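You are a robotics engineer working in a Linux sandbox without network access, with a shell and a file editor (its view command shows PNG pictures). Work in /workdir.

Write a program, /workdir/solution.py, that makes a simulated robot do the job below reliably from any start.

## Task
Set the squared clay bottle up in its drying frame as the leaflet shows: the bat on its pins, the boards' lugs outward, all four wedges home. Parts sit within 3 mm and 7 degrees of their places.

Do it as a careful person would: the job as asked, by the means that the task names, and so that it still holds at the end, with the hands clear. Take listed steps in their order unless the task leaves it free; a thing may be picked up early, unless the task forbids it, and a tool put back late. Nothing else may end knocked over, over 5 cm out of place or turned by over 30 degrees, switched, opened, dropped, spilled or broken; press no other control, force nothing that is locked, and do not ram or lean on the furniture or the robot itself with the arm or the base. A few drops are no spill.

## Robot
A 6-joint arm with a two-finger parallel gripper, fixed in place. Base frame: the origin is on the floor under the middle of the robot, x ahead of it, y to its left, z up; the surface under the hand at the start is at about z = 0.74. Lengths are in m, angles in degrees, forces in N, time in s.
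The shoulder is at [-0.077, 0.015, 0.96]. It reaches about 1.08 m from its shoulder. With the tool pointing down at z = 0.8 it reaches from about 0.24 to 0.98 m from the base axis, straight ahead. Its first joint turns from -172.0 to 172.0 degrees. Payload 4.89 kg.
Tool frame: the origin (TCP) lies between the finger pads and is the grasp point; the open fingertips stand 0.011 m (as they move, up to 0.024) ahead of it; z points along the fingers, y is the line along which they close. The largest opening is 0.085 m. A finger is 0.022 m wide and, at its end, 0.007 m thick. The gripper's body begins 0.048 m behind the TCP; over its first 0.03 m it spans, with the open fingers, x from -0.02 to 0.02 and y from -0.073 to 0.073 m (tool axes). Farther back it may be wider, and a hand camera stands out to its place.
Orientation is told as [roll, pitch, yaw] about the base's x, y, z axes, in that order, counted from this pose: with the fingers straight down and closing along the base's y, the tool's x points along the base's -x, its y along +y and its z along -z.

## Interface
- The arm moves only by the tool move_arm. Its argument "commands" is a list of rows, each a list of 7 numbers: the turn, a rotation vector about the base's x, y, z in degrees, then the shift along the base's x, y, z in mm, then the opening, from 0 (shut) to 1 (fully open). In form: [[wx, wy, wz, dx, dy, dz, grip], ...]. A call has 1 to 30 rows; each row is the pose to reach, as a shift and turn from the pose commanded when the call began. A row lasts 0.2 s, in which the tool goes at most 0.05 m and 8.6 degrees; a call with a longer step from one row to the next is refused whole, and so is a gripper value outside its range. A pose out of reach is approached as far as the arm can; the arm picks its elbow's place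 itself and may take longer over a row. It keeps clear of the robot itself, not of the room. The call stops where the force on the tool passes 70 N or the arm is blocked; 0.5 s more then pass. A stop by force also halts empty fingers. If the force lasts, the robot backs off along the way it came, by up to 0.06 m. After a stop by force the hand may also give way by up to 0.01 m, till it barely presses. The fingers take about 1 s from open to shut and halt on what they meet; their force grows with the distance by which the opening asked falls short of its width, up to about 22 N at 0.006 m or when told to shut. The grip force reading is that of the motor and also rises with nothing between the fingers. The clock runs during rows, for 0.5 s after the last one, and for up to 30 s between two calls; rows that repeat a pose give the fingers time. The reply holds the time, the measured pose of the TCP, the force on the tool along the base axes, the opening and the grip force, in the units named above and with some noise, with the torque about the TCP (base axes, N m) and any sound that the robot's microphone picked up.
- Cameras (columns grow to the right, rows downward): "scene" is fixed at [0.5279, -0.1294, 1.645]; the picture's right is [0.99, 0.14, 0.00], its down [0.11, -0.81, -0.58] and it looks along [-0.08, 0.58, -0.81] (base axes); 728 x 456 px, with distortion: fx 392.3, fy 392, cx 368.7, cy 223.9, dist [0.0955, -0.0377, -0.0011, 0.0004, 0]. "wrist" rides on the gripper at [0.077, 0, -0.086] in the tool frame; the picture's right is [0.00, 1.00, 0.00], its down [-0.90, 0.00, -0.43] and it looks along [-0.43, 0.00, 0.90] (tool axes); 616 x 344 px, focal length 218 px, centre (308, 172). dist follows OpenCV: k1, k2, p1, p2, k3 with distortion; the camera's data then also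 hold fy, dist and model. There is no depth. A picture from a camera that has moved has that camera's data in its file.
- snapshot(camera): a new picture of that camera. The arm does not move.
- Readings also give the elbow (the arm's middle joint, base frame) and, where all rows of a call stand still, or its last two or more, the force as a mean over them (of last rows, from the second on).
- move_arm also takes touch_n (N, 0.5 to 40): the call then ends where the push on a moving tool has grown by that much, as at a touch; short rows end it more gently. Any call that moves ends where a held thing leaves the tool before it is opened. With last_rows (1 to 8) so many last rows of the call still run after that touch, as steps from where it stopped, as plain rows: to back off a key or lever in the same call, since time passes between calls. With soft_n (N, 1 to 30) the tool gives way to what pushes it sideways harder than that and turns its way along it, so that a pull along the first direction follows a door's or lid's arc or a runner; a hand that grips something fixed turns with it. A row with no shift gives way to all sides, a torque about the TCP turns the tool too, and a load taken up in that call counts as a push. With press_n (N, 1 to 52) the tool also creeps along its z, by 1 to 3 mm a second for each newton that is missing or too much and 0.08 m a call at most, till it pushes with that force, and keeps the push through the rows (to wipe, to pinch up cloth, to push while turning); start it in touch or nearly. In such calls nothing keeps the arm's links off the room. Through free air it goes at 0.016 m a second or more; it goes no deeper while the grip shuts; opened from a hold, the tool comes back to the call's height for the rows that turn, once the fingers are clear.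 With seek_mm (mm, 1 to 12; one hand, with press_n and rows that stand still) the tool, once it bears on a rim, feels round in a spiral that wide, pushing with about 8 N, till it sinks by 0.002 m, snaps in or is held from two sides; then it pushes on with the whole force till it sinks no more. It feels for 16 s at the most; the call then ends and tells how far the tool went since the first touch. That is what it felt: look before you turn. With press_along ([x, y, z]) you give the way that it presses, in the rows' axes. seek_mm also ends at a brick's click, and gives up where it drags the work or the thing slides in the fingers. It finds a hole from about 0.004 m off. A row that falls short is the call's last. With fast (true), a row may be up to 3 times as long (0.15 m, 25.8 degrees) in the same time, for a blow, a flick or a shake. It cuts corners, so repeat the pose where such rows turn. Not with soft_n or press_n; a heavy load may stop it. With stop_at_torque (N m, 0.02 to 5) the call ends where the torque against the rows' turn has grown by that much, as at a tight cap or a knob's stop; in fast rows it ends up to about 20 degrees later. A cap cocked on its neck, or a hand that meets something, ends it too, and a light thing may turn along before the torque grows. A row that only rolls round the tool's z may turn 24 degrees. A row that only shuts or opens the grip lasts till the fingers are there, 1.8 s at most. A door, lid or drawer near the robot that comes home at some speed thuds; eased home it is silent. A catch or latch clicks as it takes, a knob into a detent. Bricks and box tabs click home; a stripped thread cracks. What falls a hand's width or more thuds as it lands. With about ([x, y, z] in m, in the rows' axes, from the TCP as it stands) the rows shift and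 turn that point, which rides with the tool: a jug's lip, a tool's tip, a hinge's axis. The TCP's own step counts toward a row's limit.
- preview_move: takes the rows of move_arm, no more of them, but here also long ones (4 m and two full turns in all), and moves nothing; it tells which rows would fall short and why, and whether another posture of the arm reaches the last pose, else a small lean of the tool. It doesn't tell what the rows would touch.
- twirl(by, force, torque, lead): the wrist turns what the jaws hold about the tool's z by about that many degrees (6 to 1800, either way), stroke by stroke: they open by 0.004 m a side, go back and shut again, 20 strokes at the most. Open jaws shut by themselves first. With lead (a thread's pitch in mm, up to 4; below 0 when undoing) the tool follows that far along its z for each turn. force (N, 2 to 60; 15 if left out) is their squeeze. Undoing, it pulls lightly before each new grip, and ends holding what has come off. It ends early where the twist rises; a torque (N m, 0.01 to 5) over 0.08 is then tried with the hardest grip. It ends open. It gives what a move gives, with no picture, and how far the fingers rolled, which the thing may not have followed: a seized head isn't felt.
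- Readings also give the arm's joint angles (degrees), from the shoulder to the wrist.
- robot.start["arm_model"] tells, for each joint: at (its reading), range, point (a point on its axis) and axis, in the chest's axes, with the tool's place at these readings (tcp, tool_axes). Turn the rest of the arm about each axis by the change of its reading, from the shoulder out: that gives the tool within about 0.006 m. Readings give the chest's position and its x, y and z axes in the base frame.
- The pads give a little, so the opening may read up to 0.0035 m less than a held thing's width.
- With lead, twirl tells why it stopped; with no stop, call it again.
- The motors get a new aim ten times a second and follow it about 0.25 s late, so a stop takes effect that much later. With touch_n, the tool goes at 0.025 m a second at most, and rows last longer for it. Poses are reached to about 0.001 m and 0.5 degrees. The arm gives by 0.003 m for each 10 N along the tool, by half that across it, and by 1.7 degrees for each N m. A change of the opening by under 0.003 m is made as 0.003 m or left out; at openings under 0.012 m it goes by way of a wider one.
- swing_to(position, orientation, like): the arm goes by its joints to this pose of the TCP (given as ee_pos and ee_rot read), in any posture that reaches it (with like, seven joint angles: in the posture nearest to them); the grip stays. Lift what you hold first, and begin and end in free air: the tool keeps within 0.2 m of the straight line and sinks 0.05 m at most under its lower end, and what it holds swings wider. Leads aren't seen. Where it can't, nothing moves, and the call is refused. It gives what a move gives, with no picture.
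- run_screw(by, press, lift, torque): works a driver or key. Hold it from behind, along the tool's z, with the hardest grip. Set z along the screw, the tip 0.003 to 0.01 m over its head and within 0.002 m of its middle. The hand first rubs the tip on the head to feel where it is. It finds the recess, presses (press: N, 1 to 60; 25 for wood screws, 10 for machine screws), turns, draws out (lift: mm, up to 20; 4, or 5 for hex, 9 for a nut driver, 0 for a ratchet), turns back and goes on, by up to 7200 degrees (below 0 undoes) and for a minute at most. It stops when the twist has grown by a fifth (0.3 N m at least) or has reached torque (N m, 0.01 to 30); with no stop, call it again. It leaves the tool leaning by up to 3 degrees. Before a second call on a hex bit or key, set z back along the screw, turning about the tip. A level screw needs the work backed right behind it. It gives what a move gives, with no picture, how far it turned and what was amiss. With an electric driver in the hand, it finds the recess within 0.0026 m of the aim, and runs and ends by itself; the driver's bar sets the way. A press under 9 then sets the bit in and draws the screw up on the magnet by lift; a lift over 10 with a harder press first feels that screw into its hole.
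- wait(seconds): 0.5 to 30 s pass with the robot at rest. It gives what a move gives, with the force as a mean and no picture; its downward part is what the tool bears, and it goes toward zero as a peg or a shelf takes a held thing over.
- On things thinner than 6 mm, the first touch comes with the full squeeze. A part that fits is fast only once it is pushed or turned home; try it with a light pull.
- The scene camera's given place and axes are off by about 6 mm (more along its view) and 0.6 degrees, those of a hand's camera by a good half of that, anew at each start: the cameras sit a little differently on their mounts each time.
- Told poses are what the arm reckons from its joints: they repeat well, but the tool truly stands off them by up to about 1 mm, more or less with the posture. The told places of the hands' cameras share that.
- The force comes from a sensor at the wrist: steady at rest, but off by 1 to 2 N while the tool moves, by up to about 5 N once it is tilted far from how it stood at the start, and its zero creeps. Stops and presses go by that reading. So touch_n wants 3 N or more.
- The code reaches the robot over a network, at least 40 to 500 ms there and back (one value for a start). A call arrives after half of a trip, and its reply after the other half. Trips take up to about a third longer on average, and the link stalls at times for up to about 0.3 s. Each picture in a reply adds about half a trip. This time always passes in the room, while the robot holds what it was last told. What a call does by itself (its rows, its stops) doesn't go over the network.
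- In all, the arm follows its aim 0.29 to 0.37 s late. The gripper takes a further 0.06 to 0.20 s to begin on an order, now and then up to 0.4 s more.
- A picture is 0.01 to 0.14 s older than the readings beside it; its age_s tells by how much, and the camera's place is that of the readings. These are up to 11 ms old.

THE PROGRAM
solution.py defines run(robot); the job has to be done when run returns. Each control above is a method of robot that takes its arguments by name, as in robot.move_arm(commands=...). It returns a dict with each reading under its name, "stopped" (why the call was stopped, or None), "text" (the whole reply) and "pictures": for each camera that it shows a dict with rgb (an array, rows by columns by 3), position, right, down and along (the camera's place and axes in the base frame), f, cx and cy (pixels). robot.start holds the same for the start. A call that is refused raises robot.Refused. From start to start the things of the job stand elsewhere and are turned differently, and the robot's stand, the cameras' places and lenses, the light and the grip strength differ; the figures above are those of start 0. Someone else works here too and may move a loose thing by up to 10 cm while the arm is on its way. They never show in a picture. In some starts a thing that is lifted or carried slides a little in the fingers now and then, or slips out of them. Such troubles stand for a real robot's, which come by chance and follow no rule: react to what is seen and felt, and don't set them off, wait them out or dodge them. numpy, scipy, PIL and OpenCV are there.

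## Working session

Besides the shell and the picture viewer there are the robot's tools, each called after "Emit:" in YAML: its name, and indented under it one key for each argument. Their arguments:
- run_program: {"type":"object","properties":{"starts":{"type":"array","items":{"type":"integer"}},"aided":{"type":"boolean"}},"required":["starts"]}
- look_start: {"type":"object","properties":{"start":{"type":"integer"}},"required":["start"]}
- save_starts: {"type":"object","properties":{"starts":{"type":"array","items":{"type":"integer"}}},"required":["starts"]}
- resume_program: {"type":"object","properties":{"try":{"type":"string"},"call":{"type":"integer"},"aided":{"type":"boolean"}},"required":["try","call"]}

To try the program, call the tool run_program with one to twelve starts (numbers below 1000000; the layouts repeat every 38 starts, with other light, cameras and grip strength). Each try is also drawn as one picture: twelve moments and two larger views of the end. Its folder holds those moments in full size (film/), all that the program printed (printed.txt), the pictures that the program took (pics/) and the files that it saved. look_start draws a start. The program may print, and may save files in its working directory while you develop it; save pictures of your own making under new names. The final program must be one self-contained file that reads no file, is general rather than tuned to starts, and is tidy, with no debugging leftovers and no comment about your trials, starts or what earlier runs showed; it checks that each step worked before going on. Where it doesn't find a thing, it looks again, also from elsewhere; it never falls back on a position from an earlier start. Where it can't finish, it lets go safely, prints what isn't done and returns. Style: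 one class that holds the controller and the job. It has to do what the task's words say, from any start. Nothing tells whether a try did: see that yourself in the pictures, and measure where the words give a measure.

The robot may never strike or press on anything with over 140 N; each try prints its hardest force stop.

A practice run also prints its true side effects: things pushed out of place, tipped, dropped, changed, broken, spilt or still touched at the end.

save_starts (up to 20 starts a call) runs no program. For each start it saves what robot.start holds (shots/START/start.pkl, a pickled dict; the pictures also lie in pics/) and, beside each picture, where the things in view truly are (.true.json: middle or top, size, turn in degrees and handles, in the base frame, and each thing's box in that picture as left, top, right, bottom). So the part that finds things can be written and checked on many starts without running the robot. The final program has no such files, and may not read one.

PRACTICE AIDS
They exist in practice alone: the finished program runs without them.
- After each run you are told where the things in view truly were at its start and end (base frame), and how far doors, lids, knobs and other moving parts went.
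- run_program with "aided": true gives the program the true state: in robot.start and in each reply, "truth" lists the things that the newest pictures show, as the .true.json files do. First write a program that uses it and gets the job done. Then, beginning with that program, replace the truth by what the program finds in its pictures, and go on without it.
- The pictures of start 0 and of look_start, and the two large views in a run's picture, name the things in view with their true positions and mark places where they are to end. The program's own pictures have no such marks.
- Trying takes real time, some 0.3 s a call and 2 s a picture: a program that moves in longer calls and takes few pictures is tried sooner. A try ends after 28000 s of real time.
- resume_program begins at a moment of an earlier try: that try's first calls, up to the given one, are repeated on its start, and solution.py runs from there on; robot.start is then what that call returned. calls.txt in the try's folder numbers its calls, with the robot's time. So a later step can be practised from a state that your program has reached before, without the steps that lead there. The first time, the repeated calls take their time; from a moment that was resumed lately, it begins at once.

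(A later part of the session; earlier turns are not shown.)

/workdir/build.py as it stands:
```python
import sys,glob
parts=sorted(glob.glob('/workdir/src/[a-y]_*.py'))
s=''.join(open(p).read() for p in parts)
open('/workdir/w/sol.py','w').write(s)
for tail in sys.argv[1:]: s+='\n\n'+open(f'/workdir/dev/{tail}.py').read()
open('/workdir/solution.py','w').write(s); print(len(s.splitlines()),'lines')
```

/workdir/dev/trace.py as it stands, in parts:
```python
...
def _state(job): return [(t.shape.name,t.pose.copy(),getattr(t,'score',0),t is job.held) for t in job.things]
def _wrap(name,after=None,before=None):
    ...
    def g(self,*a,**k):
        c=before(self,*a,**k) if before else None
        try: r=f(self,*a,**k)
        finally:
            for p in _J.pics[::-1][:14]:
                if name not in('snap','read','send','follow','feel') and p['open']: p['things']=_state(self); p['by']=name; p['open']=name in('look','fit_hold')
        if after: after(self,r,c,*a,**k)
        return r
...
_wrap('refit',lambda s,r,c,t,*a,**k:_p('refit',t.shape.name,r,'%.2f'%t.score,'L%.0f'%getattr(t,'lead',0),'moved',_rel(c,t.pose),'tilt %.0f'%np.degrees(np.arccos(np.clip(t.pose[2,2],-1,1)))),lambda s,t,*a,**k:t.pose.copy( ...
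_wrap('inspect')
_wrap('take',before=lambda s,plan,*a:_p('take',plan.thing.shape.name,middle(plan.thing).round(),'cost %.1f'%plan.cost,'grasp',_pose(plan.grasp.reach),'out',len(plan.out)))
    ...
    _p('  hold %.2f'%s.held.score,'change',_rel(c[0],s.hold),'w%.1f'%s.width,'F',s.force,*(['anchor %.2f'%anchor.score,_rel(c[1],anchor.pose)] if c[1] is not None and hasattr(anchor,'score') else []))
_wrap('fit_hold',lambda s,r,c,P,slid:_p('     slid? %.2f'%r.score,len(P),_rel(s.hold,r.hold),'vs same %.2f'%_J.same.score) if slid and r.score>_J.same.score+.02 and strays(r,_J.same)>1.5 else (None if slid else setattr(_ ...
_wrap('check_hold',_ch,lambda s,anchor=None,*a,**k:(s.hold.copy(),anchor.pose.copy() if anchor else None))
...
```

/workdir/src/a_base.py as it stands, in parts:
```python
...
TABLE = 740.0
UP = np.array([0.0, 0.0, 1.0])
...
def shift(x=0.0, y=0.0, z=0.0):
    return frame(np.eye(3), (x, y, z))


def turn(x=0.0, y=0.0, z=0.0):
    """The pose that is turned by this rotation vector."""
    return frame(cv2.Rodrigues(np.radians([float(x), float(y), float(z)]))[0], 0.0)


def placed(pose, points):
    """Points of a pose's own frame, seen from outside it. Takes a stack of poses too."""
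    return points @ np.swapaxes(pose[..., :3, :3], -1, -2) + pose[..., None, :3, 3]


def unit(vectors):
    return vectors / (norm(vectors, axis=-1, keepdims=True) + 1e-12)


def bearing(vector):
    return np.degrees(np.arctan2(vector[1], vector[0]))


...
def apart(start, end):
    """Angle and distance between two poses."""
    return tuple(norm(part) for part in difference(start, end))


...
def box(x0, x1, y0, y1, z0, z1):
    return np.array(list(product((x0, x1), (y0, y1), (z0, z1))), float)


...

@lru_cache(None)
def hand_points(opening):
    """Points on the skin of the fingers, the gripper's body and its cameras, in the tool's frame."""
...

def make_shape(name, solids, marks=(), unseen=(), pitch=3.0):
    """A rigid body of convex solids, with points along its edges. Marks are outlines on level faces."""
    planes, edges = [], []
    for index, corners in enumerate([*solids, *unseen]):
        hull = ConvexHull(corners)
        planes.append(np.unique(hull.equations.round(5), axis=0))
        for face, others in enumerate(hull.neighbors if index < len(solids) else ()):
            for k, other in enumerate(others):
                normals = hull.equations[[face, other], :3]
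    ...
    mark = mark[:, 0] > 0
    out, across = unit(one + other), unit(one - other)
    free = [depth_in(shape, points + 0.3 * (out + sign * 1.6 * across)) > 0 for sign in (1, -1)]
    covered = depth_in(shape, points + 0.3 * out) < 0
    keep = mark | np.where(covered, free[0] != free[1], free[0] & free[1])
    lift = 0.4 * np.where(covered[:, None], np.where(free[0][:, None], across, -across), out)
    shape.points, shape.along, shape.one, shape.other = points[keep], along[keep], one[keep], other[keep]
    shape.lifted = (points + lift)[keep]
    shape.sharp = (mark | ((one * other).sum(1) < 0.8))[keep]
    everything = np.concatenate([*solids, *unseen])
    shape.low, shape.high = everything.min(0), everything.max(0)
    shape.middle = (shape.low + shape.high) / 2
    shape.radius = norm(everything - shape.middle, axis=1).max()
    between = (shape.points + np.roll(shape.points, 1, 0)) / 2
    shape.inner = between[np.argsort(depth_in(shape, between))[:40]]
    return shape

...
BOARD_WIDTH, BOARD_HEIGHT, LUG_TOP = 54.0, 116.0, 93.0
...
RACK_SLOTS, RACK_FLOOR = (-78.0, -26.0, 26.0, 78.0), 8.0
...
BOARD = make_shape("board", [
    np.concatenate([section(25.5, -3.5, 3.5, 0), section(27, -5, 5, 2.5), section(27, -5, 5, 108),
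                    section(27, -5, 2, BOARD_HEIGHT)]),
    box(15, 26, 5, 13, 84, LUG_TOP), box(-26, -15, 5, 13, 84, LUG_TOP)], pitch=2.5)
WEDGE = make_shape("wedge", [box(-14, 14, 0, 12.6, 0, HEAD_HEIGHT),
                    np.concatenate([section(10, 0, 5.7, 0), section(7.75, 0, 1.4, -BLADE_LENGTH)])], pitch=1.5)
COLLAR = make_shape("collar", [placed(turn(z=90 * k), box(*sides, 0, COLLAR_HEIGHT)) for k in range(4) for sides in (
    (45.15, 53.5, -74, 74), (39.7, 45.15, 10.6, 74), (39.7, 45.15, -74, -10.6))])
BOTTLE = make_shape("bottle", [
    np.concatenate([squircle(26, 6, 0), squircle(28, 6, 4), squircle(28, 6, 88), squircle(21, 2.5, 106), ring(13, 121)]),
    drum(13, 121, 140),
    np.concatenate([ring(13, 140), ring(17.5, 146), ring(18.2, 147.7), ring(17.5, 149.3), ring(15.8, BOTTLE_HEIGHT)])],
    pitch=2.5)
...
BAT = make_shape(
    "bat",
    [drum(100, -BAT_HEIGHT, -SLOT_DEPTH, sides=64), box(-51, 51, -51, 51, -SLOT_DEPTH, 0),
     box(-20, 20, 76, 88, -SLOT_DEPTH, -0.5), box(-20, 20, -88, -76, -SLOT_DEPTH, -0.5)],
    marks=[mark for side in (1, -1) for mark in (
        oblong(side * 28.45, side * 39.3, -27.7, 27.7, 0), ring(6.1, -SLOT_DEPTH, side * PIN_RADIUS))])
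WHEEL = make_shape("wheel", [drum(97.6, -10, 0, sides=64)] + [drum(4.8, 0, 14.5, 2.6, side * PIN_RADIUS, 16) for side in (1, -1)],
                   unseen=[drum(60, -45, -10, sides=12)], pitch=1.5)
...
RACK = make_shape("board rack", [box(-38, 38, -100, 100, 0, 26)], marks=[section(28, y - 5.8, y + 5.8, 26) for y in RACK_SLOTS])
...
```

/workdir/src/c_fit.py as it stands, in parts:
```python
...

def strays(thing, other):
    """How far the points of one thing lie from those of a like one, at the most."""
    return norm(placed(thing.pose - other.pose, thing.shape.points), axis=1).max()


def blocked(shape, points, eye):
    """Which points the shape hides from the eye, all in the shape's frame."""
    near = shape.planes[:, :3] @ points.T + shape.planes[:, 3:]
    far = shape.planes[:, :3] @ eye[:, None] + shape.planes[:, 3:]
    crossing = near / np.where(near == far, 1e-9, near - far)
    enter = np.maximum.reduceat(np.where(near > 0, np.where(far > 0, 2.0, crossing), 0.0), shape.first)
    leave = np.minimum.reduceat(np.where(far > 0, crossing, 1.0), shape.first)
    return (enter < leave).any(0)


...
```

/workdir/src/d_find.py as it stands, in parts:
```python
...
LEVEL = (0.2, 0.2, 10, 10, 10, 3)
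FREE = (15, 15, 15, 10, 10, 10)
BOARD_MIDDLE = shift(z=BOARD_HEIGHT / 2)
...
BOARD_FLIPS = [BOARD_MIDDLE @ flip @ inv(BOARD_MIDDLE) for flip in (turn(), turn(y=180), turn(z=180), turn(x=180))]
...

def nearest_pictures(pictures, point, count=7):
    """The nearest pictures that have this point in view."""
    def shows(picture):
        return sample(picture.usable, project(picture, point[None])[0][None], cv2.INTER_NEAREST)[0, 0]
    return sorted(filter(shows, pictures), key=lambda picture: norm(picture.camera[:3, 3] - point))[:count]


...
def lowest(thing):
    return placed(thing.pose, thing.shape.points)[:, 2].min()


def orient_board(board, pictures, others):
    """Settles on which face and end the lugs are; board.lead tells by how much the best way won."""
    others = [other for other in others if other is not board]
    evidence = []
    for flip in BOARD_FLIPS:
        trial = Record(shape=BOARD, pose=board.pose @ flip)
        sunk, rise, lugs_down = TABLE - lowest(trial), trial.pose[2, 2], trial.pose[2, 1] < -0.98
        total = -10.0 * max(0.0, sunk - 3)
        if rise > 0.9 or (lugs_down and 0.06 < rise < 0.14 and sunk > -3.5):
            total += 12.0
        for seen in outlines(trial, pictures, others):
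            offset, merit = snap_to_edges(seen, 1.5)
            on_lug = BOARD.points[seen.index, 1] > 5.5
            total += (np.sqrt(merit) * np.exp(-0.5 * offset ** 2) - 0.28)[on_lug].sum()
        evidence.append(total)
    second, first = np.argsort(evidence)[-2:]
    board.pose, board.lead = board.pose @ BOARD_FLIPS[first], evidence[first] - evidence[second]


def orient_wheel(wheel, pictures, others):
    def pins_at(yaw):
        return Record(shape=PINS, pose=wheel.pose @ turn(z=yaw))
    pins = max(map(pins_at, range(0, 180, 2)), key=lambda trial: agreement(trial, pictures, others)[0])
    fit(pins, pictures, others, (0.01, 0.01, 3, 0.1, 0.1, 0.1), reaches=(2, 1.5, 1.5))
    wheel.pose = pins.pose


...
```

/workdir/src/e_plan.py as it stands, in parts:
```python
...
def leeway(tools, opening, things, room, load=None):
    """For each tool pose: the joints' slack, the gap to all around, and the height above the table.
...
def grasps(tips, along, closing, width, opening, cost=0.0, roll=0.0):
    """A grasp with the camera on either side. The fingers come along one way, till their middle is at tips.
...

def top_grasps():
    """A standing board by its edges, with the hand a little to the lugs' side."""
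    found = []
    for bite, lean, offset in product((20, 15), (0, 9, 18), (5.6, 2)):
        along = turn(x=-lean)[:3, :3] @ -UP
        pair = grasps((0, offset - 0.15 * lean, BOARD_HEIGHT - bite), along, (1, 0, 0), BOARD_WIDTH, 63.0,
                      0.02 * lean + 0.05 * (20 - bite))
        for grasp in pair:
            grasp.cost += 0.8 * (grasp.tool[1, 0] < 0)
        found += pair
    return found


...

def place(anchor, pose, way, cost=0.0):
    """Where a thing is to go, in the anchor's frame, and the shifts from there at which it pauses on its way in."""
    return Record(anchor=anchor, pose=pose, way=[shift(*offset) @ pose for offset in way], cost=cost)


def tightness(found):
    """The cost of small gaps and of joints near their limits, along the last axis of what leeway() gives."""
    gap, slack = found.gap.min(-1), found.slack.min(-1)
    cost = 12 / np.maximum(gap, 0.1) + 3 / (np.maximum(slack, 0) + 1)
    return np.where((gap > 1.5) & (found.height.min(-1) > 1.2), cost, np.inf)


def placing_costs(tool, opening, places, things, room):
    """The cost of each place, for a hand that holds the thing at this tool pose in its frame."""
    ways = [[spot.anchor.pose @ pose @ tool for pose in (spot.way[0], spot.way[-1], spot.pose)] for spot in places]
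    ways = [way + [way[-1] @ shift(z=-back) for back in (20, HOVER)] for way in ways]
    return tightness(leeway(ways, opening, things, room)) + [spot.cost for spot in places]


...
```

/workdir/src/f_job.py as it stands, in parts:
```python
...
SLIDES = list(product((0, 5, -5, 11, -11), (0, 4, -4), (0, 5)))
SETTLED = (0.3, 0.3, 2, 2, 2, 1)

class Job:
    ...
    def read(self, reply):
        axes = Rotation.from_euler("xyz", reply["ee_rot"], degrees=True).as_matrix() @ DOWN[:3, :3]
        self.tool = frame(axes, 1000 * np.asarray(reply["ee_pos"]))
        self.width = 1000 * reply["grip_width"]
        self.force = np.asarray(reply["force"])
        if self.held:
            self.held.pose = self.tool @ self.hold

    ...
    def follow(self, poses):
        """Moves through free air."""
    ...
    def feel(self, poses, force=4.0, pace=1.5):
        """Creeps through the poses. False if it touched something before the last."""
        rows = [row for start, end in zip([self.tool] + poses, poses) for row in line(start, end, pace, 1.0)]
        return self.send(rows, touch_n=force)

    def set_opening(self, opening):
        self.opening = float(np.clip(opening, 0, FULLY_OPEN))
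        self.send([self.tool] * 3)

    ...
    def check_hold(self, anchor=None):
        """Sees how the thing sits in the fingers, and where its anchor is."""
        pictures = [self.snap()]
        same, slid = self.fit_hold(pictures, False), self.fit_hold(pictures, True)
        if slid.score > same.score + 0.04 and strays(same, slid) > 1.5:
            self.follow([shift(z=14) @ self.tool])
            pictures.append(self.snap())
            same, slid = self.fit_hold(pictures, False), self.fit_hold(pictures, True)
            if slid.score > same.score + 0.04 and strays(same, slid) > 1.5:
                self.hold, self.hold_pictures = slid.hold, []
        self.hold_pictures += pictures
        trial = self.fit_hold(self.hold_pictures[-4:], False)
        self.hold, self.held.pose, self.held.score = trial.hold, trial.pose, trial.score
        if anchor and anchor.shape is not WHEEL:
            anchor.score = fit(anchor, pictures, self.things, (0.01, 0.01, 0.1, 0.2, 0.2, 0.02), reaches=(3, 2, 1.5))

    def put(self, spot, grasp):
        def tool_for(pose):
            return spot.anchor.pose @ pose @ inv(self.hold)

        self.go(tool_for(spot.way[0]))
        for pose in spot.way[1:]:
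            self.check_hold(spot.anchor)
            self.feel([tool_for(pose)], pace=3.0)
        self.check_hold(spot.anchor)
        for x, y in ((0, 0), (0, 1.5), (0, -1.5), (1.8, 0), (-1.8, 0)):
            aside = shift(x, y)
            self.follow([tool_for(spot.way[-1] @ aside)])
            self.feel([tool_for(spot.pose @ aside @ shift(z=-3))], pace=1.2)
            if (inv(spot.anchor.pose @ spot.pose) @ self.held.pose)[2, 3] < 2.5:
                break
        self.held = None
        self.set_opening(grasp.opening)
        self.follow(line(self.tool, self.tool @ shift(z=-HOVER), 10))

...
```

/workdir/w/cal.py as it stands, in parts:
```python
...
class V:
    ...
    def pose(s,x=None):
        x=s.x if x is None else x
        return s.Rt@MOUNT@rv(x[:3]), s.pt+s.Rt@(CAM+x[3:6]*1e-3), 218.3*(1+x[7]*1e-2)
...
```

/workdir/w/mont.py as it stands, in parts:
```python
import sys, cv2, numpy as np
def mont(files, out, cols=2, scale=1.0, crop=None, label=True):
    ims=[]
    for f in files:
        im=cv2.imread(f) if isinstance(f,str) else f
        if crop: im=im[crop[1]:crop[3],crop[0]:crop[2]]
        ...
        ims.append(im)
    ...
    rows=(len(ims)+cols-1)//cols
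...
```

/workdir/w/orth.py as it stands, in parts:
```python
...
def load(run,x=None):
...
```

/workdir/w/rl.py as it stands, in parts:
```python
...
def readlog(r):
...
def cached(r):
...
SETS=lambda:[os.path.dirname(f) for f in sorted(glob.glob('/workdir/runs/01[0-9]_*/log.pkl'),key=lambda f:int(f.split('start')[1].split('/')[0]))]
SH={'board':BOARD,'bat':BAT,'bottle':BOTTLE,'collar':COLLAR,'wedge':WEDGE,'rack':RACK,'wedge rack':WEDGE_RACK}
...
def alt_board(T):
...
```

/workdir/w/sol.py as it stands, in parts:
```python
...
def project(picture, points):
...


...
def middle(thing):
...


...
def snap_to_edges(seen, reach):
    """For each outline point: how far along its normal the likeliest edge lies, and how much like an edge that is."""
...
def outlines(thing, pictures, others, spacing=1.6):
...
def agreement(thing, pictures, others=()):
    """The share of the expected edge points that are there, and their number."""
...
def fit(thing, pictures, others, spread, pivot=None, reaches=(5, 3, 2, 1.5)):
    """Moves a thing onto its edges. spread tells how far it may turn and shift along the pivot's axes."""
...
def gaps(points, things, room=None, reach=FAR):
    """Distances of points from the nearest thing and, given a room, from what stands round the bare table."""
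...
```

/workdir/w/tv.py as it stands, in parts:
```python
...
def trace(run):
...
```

View /workdir/w/m1.png

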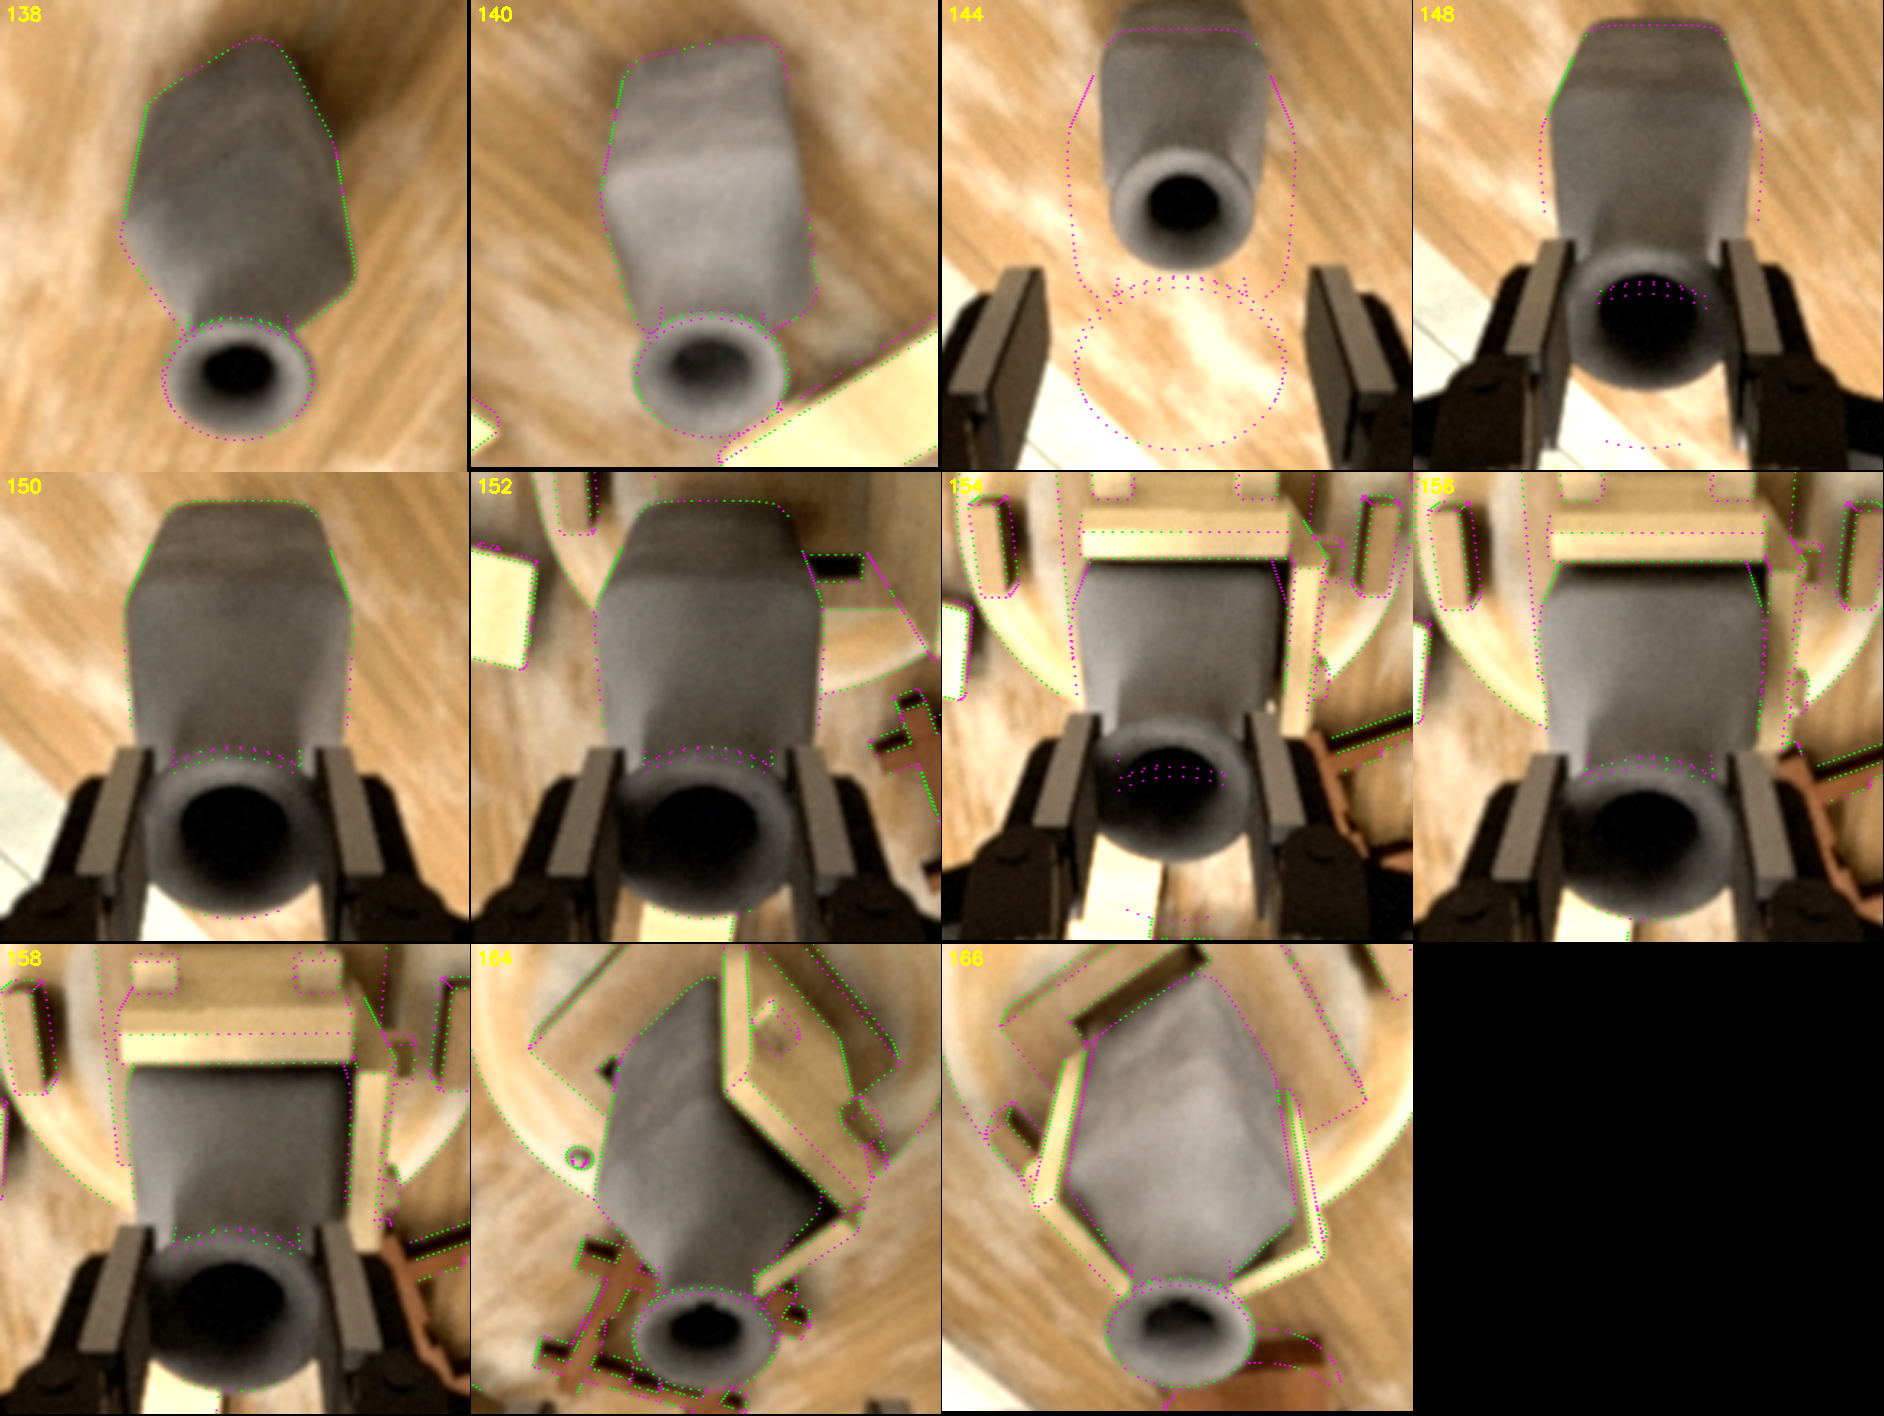

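```bash
cd /workdir && python - <<'E'
p='src/a_base.py'; s=open(p).read()
s=s.replace("(one * other).sum(1) < 0.8))","(one * other).sum(1) < crease))").replace("unseen=(), pitch=3.0):","unseen=(), pitch=3.0, crease=0.8):")
s=s.replace("box(-26, -15, 5, 13, 84, LUG_TOP)], pitch=2.5)","box(-26, -15, 5, 13, 84, LUG_TOP)], pitch=2.5, crease=0.9)")
open(p,'w').write(s)
p='src/c_fit.py'; s=open(p).read()
a=s.index("def strays("); b=s.index("def blocked(")
s=s[:a]+'''def strays(thing, other, picture):
    """How many pixels lie between two things of one shape, where they differ most."""
    one, two = (project(picture, placed(pose, thing.shape.points))[0] for pose in (thing.pose, other.pose))
    return np.percentile(norm(one - two, axis=1), 90)


'''+s[b:]
open(p,'w').write(s)
p='src/e_plan.py'; s=open(p).read()
a=s.index("def top_grasps("); b=s.index("@lru_cache(None)\ndef side_grasps")
s=s[:a]+'''def top_grasps():
    """A standing board by its edges, with the hand to the lugs' side."""
    return [grasp for bite, lean, offset in product((22, 16), (0, 9, 18), (8.0, 4.0)) for grasp in grasps(
        (0, offset, BOARD_HEIGHT - bite), turn(x=-lean)[:3, :3] @ -UP, (1, 0, 0), BOARD_WIDTH, 63.0,
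        0.03 * lean + 0.1 * (22 - bite) + 0.05 * offset)]


'''+s[b:]
s=s.replace('''def place(anchor, pose, way, cost=0.0):
    """Where a thing is to go, in the anchor's frame, and the shifts from there at which it pauses on its way in."""
    return Record(anchor=anchor, pose=pose, way=[shift(*offset) @ pose for offset in way], cost=cost)''','''def place(anchor, pose, way, cost=0.0):
    """Where a thing is to go, in the anchor's frame, and the shifts from there at which it pauses on its way in.
    The camera has the best view from the side that the thing comes from."""
    return Record(anchor=anchor, pose=pose, way=[shift(*offset) @ pose for offset in way], cost=cost,
                  side=unit(np.array(way[0]) * [1.0, 1.0, 0.0]))''')
s=s.replace("    return tightness(leeway(ways, opening, things, room)) + [spot.cost for spot in places]","    costs = [spot.cost + norm(spot.side) - (spot.pose @ tool)[:3, 0] @ spot.side for spot in places]\n    return tightness(leeway(ways, opening, things, room)) + costs")
open(p,'w').write(s)
p='src/f_job.py'; s=open(p).read()
s=s.replace("slid.score > same.score + 0.04 and strays(same, slid) > 1.5:","slid.score > same.score + 0.1 and strays(same, slid, pictures[-1]) > 3.5:")
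a=s.index("        for x, y in ((0, 0), (0, 1.5)"); b=s.index("        self.held = None\n        self.set_opening(grasp.opening)")
s=s[:a]+'''        for x, y in HOPS:
            aside = shift(x, y)
            self.follow([shift(z=spot.way[-1][2, 3] - spot.pose[2, 3] - self.short_of(spot)) @ self.tool,
                         tool_for(spot.way[-1] @ aside)])
            self.feel([tool_for(spot.pose @ aside @ shift(z=-4))], pace=1.2)
            if self.short_of(spot) < 6:
                break
        else:
            raise InterruptedError(f"the {self.held.shape.name} doesn't go in")
'''+s[b:]
s=s.replace('''    def put(self''','''    def short_of(self, spot):
        return (inv(spot.anchor.pose @ spot.pose) @ self.held.pose)[2, 3]

    def put(self''')
s=s.replace("SETTLED = (","HOPS = [(0, 0), (0, 2), (0, -2), (0, 4.5), (0, -4.5), (2, 0), (-2, 0), (0, 7), (0, -7)]\nSETTLED = (")
open(p,'w').write(s)
p='dev/trace.py'; s=open(p).read()
s=s.replace("r.score>_J.same.score+.02 and strays(r,_J.same)>1.5","r.score>_J.same.score+.05 and strays(r,_J.same,P[-1])>2.5").replace("'vs same %.2f'%_J.same.score","'vs same %.2f px %.1f'%(_J.same.score,strays(r,_J.same,P[-1]))")
s=s.replace("p['things']=_state(self); p['by']=name;","p['things']=_state(self); p['by']=name; p['hold']=inv(self.tool);")
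s=s.replace("_wrap('inspect')","_wrap('inspect'); _wrap('set_opening')")
s=s.replace("p['open']=name in('look','fit_hold')","p['open']=name in('look','fit_hold'); p['things']=[(n,p['picture'].tool@inv(self.tool)@T if h else T,sc,h) for n,T,sc,h in p['things']]")
open(p,'w').write(s)
E
python build.py log trace
```

```text
1358 lines
```

Emit:
run_program:
  starts: [18]

```text
start 18: the program ran to its end; ended at 407 s after 196 calls; force stops 0; side effects: df board is still touched; picture: runs/014_start18/film.png
truly, at the start (base frame, m): slotted bat middle [0.347, 0.845, 0.783], turned -44.0 degrees; squared clay bottle middle [0.427, 0.285, 0.815], turned -82.0 degrees; wooden collar middle [0.672, 0.564, 0.748], turned -22.0 degrees; drying board middle [0.583, 0.389, 0.746], turned 38.0 degrees; drying board middle [0.829, 0.332, 0.798], turned -49.0 degrees; drying board middle [0.367, 0.419, 0.746], turned 123.0 degrees; drying board middle [0.708, 0.163, 0.746], turned 104.0 degrees; red wedge middle [0.026, 0.772, 0.777], turned -58.0 degrees; red wedge middle [0.067, 0.797, 0.777], turned -58.0 degrees; red wedge middle [0.107, 0.822, 0.777], turned -58.0 degrees; red wedge middle [0.148, 0.848, 0.777], turned -58.0 degrees
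truly, at the end (base frame, m): slotted bat middle [0.446, 0.587, 0.798], turned -45.0 degrees; squared clay bottle middle [0.447, 0.586, 0.887], turned 45.0 degrees; wooden collar middle [0.672, 0.564, 0.748], turned -22.0 degrees; drying board middle [0.705, 0.344, 0.824], turned 131.0 degrees; drying board middle [0.473, 0.614, 0.852], turned 135.0 degrees; drying board middle [0.367, 0.419, 0.746], turned 123.0 degrees; drying board middle [0.419, 0.614, 0.852], turned -135.0 degrees; red wedge middle [0.026, 0.772, 0.777], turned -58.0 degrees; red wedge middle [0.067, 0.797, 0.777], turned -58.0 degrees; red wedge middle [0.107, 0.822, 0.777], turned -58.0 degrees; red wedge middle [0.148, 0.848, 0.777], turned -58.0 degrees; board rack middle [0.725, 0.365, 0.753], turned -45.0 degrees
InterruptedError("the board doesn't go in")
```

```bash
cd /workdir && tail -n +12 runs/014_start18/trace.txt | grep -v '^  *[~^F]\|^    [a-z]' | cut -c1-170 | sed -n '8,80p'; python w/tv.py 014_start18 | tr -d "'" | tail -c 300
```

```text
[80 t176] frame bat 0.4d/0.8 s0.61, board 1 0.4d/0.8 s0.51
[80 t176] ===== board 2
[86 t191] refit board True 0.53 L36 moved (-0.3 -0.3 -0.9 | -0.6 0.2 1.6) tilt 84
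[86 t191] take board [708. 163. 748.] cost 0.9 grasp (0.0 -12.6 97.4 | -94.2 94.2 49.0) out 1
[94 t207]   hold 0.66 change (-0.0 0.2 -0.0 | 0.1 0.0 -0.0) w54.0 F [ 0.9  0.5 -0.3]
[97 t212]   hold 0.58 change (0.0 0.4 -0.1 | 0.1 0.0 0.0) w54.0 F [ 0.1  0.1 -1.4] anchor 0.62 (0.1 0.0 -0.0 | 0.0 -0.0 0.0)
[99 t215]   hold 0.60 change (0.0 0.3 -0.1 | 0.1 0.0 0.0) w54.0 F [-0.1  0.4 -1.1] anchor 0.57 (-0.1 0.2 -0.0 | 0.0 0.0 -0.0)
[101 t222]   feel False left (-3.1 0.4 -1.8 | -0.0 -0.2 0.1) F [ 0.2  0.6 -0.1]
[103 t225] put (-0.6 0.7 -0.4 | 0.2 0.1 -0.1)
[108 t235] refit board True 0.53 L20 moved (0.6 -0.0 -0.1 | -0.3 -0.0 0.5) tilt 0
[108 t235] take board [783. 422. 806.] cost 4.4 grasp (0.0 8.0 113.9 | 127.3 127.3 0.0) out 1
[116 t253]   hold 0.40 change (-0.1 0.1 0.1 | 0.1 0.0 -0.0) w54.0 F [ 0.8  0.3 -0.5]
[119 t261]      slid? 0.50 1 (0.3 4.6 -0.3 | 2.6 -0.2 0.1) vs same 0.42 px 4.3
[119 t261]   hold 0.42 change (0.0 0.2 0.1 | 0.1 -0.0 0.0) w54.0 F [0.7 0.2 0.2] anchor 0.62 (0.1 -0.1 -0.0 | -0.0 -0.0 0.1)
[121 t264]   hold 0.47 change (0.1 0.2 0.1 | 0.1 -0.0 0.0) w54.0 F [0.1 0.2 0. ] anchor 0.63 (-0.1 -0.2 -0.0 | -0.0 -0.0 0.1)
[123 t271]   feel False left (0.1 -0.3 -4.4 | 0.0 -0.0 -0.1) F [0.9 0.3 0.6]
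[125 t274] put (-0.4 0.0 0.4 | -0.0 0.0 0.1)
[129 t281] frame bat 0.2d/0.9 s0.60, board 1 0.9d/0.5 s0.52, board 2 0.6d/1.0 s0.53
[129 t281] ===== bottle
[134 t291] refit bottle True 0.45 L0 moved (-0.9 0.1 1.2 | 0.0 0.2 0.6) tilt 0
[134 t291] take bottle [427. 284. 817.] cost 0.8 grasp (0.0 0.0 155.1 | 46.6 173.9 0.0) out 1
[142 t307]   hold 0.57 change (0.7 0.5 -0.1 | 0.2 -0.2 0.0) w31.6 F [ 0.6  0.1 -2.5]
[145 t316]   hold 0.49 change (0.3 0.2 -0.0 | 0.1 -0.1 0.0) w31.6 F [ 1.  -0.2 -2.2] anchor 0.60 (-0.1 0.1 0.0 | 0.0 -0.0 0.0)
[147 t320]      slid? 0.50 1 (-3.0 -0.8 10.9 | -0.7 0.4 -0.1) vs same 0.37 px 9.5
[149 t321]      slid? 0.47 2 (-2.9 -0.7 10.9 | -0.6 0.3 -0.1) vs same 0.38 px 9.7
[149 t321]   hold 0.43 change (0.2 -0.1 -0.0 | 0.0 -0.1 -0.0) w31.6 F [ 0.5  0.  -2.5] anchor 0.49 (-0.0 0.1 -0.0 | 0.0 -0.0 0.0)
[151 t324]      slid? 0.46 1 (-1.4 1.7 10.2 | 0.2 -0.0 0.2) vs same 0.40 px 9.3
[151 t324]   hold 0.37 change (-0.1 -0.2 0.0 | -0.0 0.0 -0.0) w31.6 F [ 0.1  0.  -2.1] anchor 0.49 (-0.0 0.0 -0.0 | 0.0 -0.0 0.0)
[153 t328]   feel False left (0.5 -0.4 -5.1 | 0.0 0.2 0.2) F [ 0.3  0.1 -2.2]
[155 t330] put (-1.0 0.1 1.1 | 0.1 0.2 -0.2)
[159 t339] frame bat 0.3d/0.9 s0.60, board 1 0.9d/0.6 s0.63, board 2 0.6d/0.7 s0.55, bottle 2.2d/2.5 s0.42
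[159 t339] ===== board 3
[165 t353] refit board True 0.64 L29 moved (-0.4 0.2 -1.3 | -0.4 -0.0 1.8) tilt 84
[165 t353] take board [584. 389. 747.] cost 1.2 grasp (0.0 -12.6 83.4 | -94.2 94.2 49.0) out 1
[173 t370]   hold 0.50 change (0.5 -0.1 -0.1 | -0.1 -0.1 -0.0) w54.3 F [1.3 0.1 0.1]
[176 t376]   hold 0.51 change (0.1 0.0 -0.4 | -0.1 -0.0 -0.0) w54.3 F [-0.3  0.1 -1.2] anchor 0.58 (-0.0 -0.0 -0.0 | -0.0 -0.0 0.0)
[178 t378]   hold 0.54 change (0.0 0.1 -0.3 | -0.0 0.0 -0.0) w54.3 F [ 0.4  0.  -0.6] anchor 0.66 (-0.1 -0.2 -0.0 | -0.0 -0.0 0.0)
[180 t382]   feel False left (-17.8 0.1 -12.3 | 0.4 0.3 -0.0) F [ 0.3  0.4 -0.3]
[182 t385]   feel False left (-18.2 -0.4 -12.7 | -0.3 -0.4 0.1) F [ 0.2  0.1 -0.2]
[184 t388]   feel False left (-18.1 0.2 -12.7 | 0.3 0.2 0.2) F [ 0.6  0.3 -0.4]
[186 t391]   feel False left (-18.4 0.1 -12.5 | -0.1 0.2 -0.1) F [-0.1  0.5 -0.2]
[188 t394]   feel False left (-18.0 -0.2 -12.7 | -0.1 0.2 -0.1) F [ 0.4  0.5 -0.4]
[190 t397]   feel False left (-16.7 0.4 -11.5 | -0.3 -0.3 -0.2) F [ 0.1  0.1 -0.5]
[192 t400]   feel False left (-17.7 -0.3 -12.4 | 0.3 0.2 0.3) F [0.4 0.1 0. ]
[194 t404]   feel False left (-18.2 0.3 -12.6 | -0.1 -0.4 -0.1) F [ 0.2 -0.1 -0.1]
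[196 t406]   feel False left (-18.3 -0.5 -12.5 | 0.1 -0.0 0.3) F [ 0.4  0.3 -0.2]
[196 t406] Traceback (most recent call last):
    Job(robot).work()
InterruptedError: the board doesn't go in

[196 t406] end; real 262 s, cpu 26 s, pictures 59
eck_frame), (132, refit), (134, refit), (138, set_opening), (142, check_hold), (145, check_hold), (147, check_hold), (149, check_hold), (151, check_hold), (157, check_frame), (159, check_frame), (162, refit), (165, refit), (169, set_opening), (173, check_hold), (176, check_hold), (178, check_hold)]
```

```bash
cd /workdir && python w/tv.py 014_start18 162 165 169 173 178 151; python - <<'E'
import sys; sys.path.insert(0,'/workdir/w')
from rl import *
d,L=readlog('014_start18')
for i in list(range(89,94))+list(range(168,173)):
    n,kw,r=L[i]; print(i,n,len(kw.get('commands',[])),r.get('ee_pos'),r.get('ee_rot'),r.get('grip_width'),r.get('grip_force'),r.get('force'),r.get('torque'),r['stopped'])
E
```

```text
89 move_arm 2 [0.7674, 0.1787, 0.8124] [-1.4, 28.7, 12.8] 0.0628 0.1 [0.8, 0.3, 0.7] [-0.02, 0.04, 0.03] None
90 snapshot 0 None None None None None None None
91 move_arm 22 [0.7442, 0.1716, 0.7688] [-1.5, 29.2, 12.7] 0.0628 0.1 [1.1, 0.8, 1.0] [-0.06, 0.09, 0.06] None
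92 move_arm 3 [0.7443, 0.1716, 0.769] [-1.5, 29.2, 12.7] 0.054 27.6 [1.1, 0.5, 1.5] [-0.04, 0.06, 0.05] None
93 move_arm 3 [0.7441, 0.1715, 0.8139] [-1.5, 29.2, 12.7] 0.054 27.8 [0.9, 0.5, -0.3] [-0.04, 0.1, 0.01] None
168 move_arm 6 [0.6094, 0.3488, 0.8098] [5.3, 28.7, -49.8] 0.0644 0.0 [0.9, -0.1, 1.3] [-0.09, 0.03, 0.04] None
169 snapshot 0 None None None None None None None
170 move_arm 21 [0.597, 0.3695, 0.767] [4.6, 28.3, -50.2] 0.0644 0.0 [1.1, 0.4, 1.4] [-0.17, 0.03, 0.07] None
171 move_arm 3 [0.5962, 0.369, 0.7673] [4.6, 28.3, -50.2] 0.0543 33.3 [1.1, 0.2, 1.6] [-0.15, 0.05, 0.08] None
172 move_arm 3 [0.5965, 0.3692, 0.8121] [4.6, 28.3, -50.2] 0.0543 33.1 [1.3, 0.1, 0.1] [-0.07, 0.1, 0.05] None
```

View /workdir/w/m1.png

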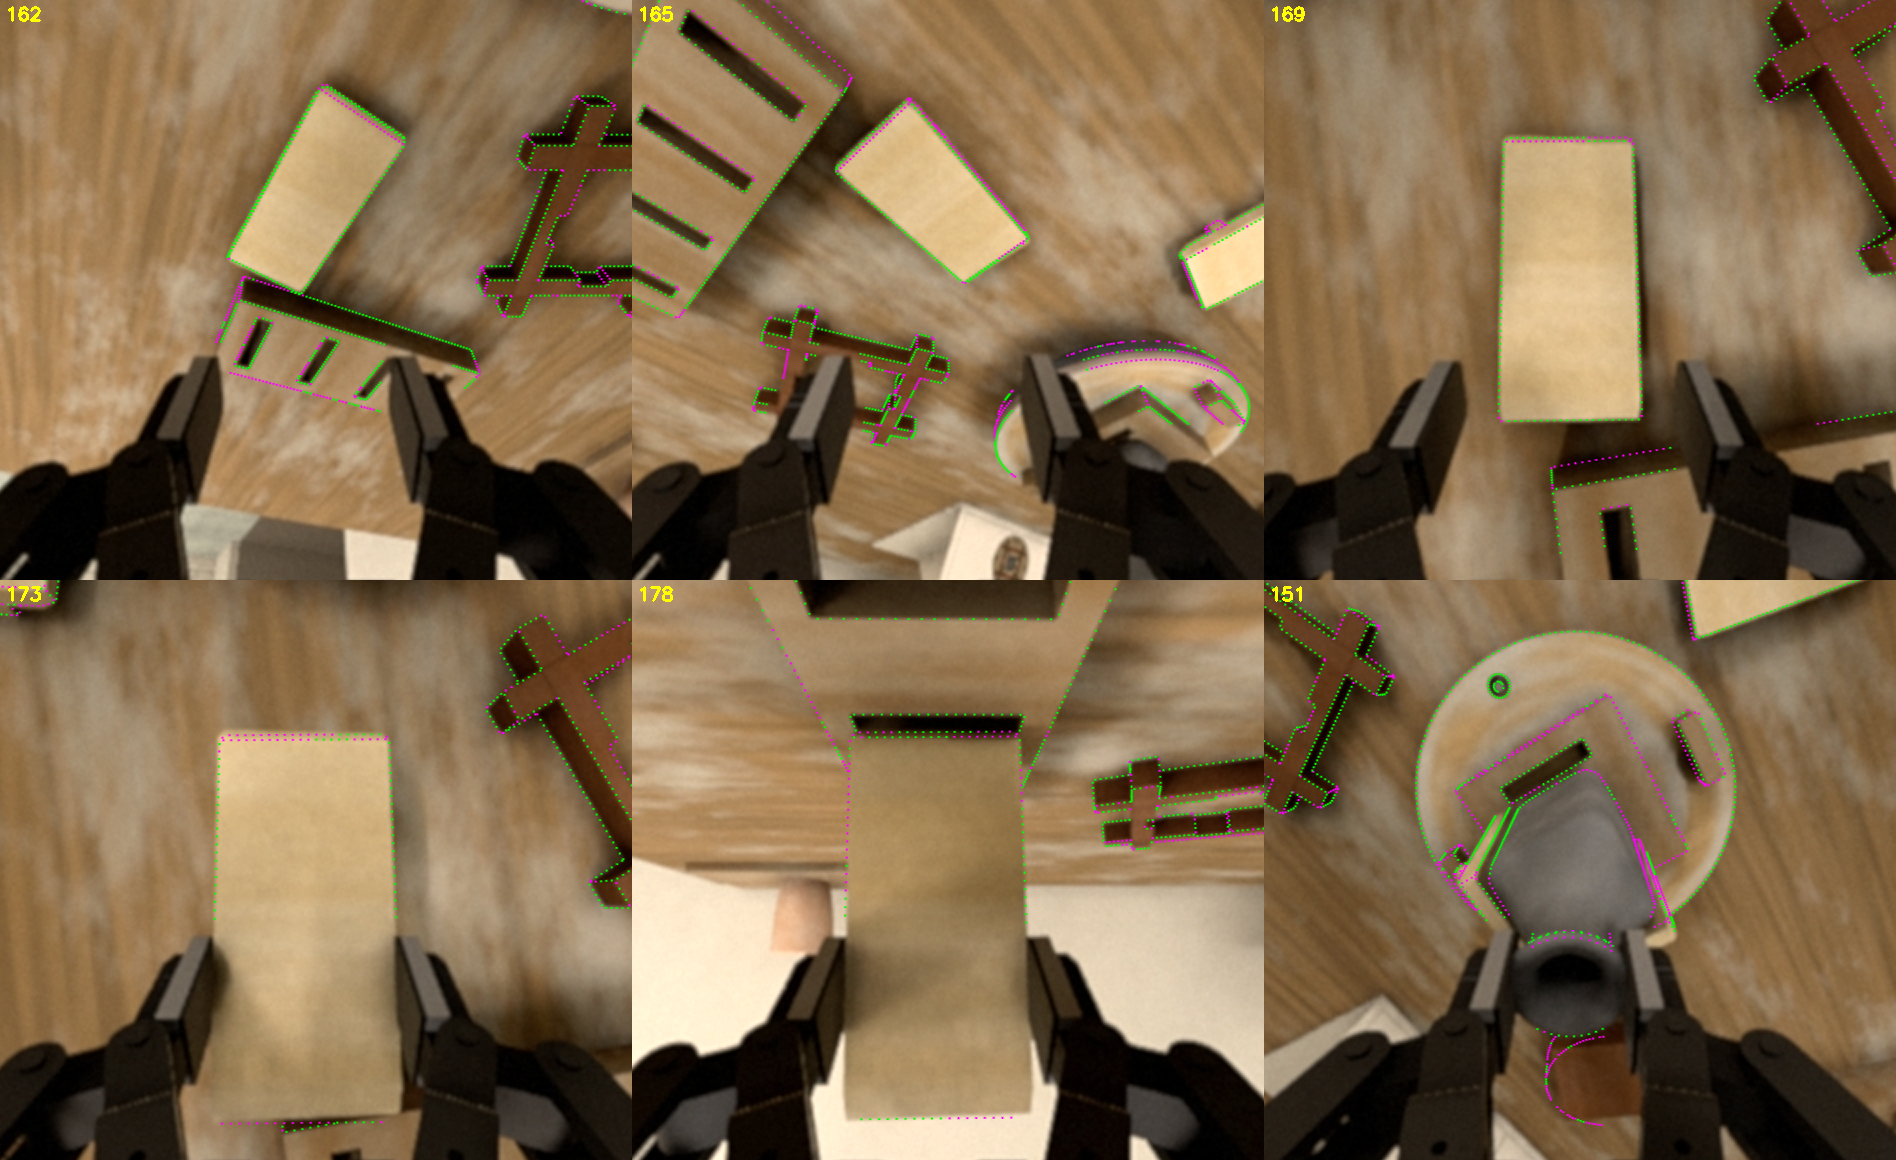

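```bash
cd /workdir && python - <<'E'
p='src/d_find.py'; s=open(p).read()
a=s.index("def orient_board("); b=s.index("def orient_wheel(")
s=s[:a]+'''def bedded(thing, bed):
    """The nearest pose to a thing's that differs from bed only by a level shift and a turn about the vertical."""
    spin = thing.pose[:3, :3] @ bed[:3, :3].T
    pose = turn(z=bearing((spin[0, 0] + spin[1, 1], spin[1, 0] - spin[0, 1]))) @ bed
    return shift(*(middle(thing) - placed(pose, thing.shape.middle[None])[0])[:2]) @ pose


def evidence(thing, pictures, others):
    """Edge points that are there count for a pose, those that are missing against it."""
    found = (snap_to_edges(seen, 1.5) for seen in outlines(thing, pictures, others))
    return sum((np.sqrt(merit) * np.exp(-0.5 * offset ** 2) - 0.28).sum() for offset, merit in found)


def settle(thing, pictures, others):
    """Decides which way round a roughly fitted thing is, and whether it rests level or leans on something.
    thing.lead tells by how much the best way round won."""
    others = [other for other in others if other is not thing]
    best = []
    for flip in thing.shape.flips:
        free = Record(shape=thing.shape, pose=thing.pose @ flip, level=False)
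        fit(free, pictures, others, FREE, reaches=(2.5, 1.5))
        propped = gaps(placed(free.pose, free.shape.points), others).min() < 4
        free.merit = evidence(free, pictures, others) * (0.85 if propped else 0.4) - 10 * max(0, TABLE - 3 - lowest(free))
        trials = [free]
        for bed in thing.shape.beds:
            trial = Record(shape=thing.shape, pose=bedded(free, bed), level=True)
            if apart(trial.pose, free.pose)[0] < 14 and norm(middle(trial) - middle(free)) < 9:
                fit(trial, pictures, others, BEDDED, reaches=(4, 2.5, 1.5, 1.5))
                trial.merit = evidence(trial, pictures, others)
                trials.append(trial)
        best.append(max(trials, key=lambda trial: trial.merit))
    best.sort(key=lambda trial: -trial.merit)
    thing.pose, thing.level = best[0].pose, best[0].level
    thing.lead = best[0].merit - (best[1].merit if best[1:] else 0.0)
    thing.score = agreement(thing, pictures, others)[0]


'''+s[b:]
s=s.replace("FREE = (15,","BEDDED = (0.02, 0.02, 10, 10, 10, 0.15)\nFREE = (15,")
s=s.replace('''

def nearest_pictures''','''
# The exact poses in which things rest level, and the turns after which they look nearly the same.
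BOARD.beds = [shift(z=TABLE + 5) @ turn(x=90), shift(z=TABLE + 4.73) @ turn(x=-84.4)] + [
    shift(z=TABLE + z) @ end for z in (0, RACK_FLOOR) for end in BOARD_FLIPS[:2]]
BAT.beds = [way.pose for way in BAT.rests]
BOTTLE.beds = [shift(z=TABLE)]
COLLAR.beds = [shift(z=TABLE)]
RACK.beds = [shift(z=TABLE)]
WEDGE.beds = [shift(z=784)]
BAT.flips = BOTTLE.flips = COLLAR.flips = RACK.flips = WEDGE.flips = [turn()]
BOARD.flips = BOARD_FLIPS


def nearest_pictures''')
open(p,'w').write(s)
E
python build.py && cat > w/t_settle.py <<'E'
import sys; sys.path.insert(0,'/workdir/w')
from rl import *
for d in SETS()[:12]:
    P,tr,tz=cached(d); P=P[1:]; K=[Record(shape={**SH,'wheel':WHEEL}[n],pose=T) for n,T in pickle.load(open(d+'/things.pkl','rb'))]
    tr+=[(n,alt_board(T)) for n,T in tr if n=='board']; o=[]; t=time.time()
    for x in K:
        if x.shape is not BOARD: continue
        near=nearest_pictures(P,middle(x)); settle(x,near,K)
        e=min(((apart(x.pose,T)[0],norm(middle(x)-placed(T,x.shape.middle[None])[0]),np.degrees(np.arccos(T[2,2]))) for m,T in tr if m=='board'),key=lambda e:e[1]+e[0]/10)
        o.append('%s%.2f L%3.0f e%3.0f/%.1f t%2.0f |'%('=' if x.level else '~',x.score,x.lead,*e))
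    print(d[-2:],'%.1f'%(time.time()-t),*o)
E
python w/t_settle.py
```

```text
1315 lines
t0 1.4 =0.73 L140 e  1/0.7 t84 | =0.67 L240 e  0/0.9 t84 | ~0.60 L 63 e  7/1.1 t85 | =0.73 L 71 e  0/0.6 t84 |
t2 0.8 =0.76 L227 e  0/0.4 t84 | =0.78 L131 e  1/0.6 t84 | ~0.71 L 18 e  1/0.9 t78 | =0.68 L151 e  0/1.0 t84 |
t4 1.2 =0.75 L118 e  0/0.4 t84 | =0.72 L121 e  0/0.4 t84 | =0.69 L279 e  0/0.5 t84 | =0.49 L 45 e  0/0.3 t 0 |
t5 1.3 =0.71 L193 e  0/0.6 t84 | =0.64 L243 e  1/0.5 t84 | =0.63 L157 e  0/0.4 t84 | =0.65 L222 e  1/0.8 t84 |
t9 1.2 =0.72 L247 e  0/0.4 t84 | =0.73 L213 e  0/0.8 t84 | =0.71 L217 e  0/0.6 t84 | =0.65 L201 e  0/1.2 t84 |
10 1.1 =0.66 L108 e  1/1.7 t84 | ~0.49 L  8 e  1/1.9 t84 | =0.66 L 12 e  0/1.3 t84 | =0.38 L 13 e  1/1.4 t 0 |
11 1.2 =0.66 L236 e  0/1.5 t84 | =0.59 L145 e  1/1.8 t84 | =0.57 L 86 e  0/1.8 t90 | =0.62 L257 e  1/1.2 t84 |
12 1.0 =0.75 L 65 e  0/0.5 t84 | ~0.62 L 48 e  7/1.0 t74 | =0.64 L101 e  1/0.5 t84 | =0.66 L273 e  1/1.2 t84 |
14 1.3 =0.74 L245 e  1/0.4 t84 | =0.71 L214 e  0/0.5 t84 | =0.65 L225 e  0/1.1 t84 | =0.55 L152 e  0/0.7 t84 |
15 1.1 =0.69 L100 e  0/0.6 t84 | =0.73 L149 e  0/0.6 t84 | =0.64 L106 e  1/0.6 t84 | ~0.69 L 43 e  6/0.8 t83 |
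18 1.2 =0.63 L120 e  0/0.7 t84 | =0.63 L250 e  1/1.1 t84 | =0.59 L222 e  0/1.1 t84 | =0.44 L 54 e  0/0.5 t 0 |Traceback (most recent call last):
  File "/workdir/w/t_settle.py", line 4, in <module>
    P,tr,tz=cached(d); P=P[1:]; K=[Record(shape={**SH,'wheel':WHEEL}[n],pose=T) for n,T in pickle.load(open(d+'/things.pkl','rb'))]
                                                                                                       ~~~~^^^^^^^^^^^^^^^^^^^^^^
FileNotFoundError: [Errno 2] No such file or directory: '/workdir/runs/014_start18/things.pkl'
```

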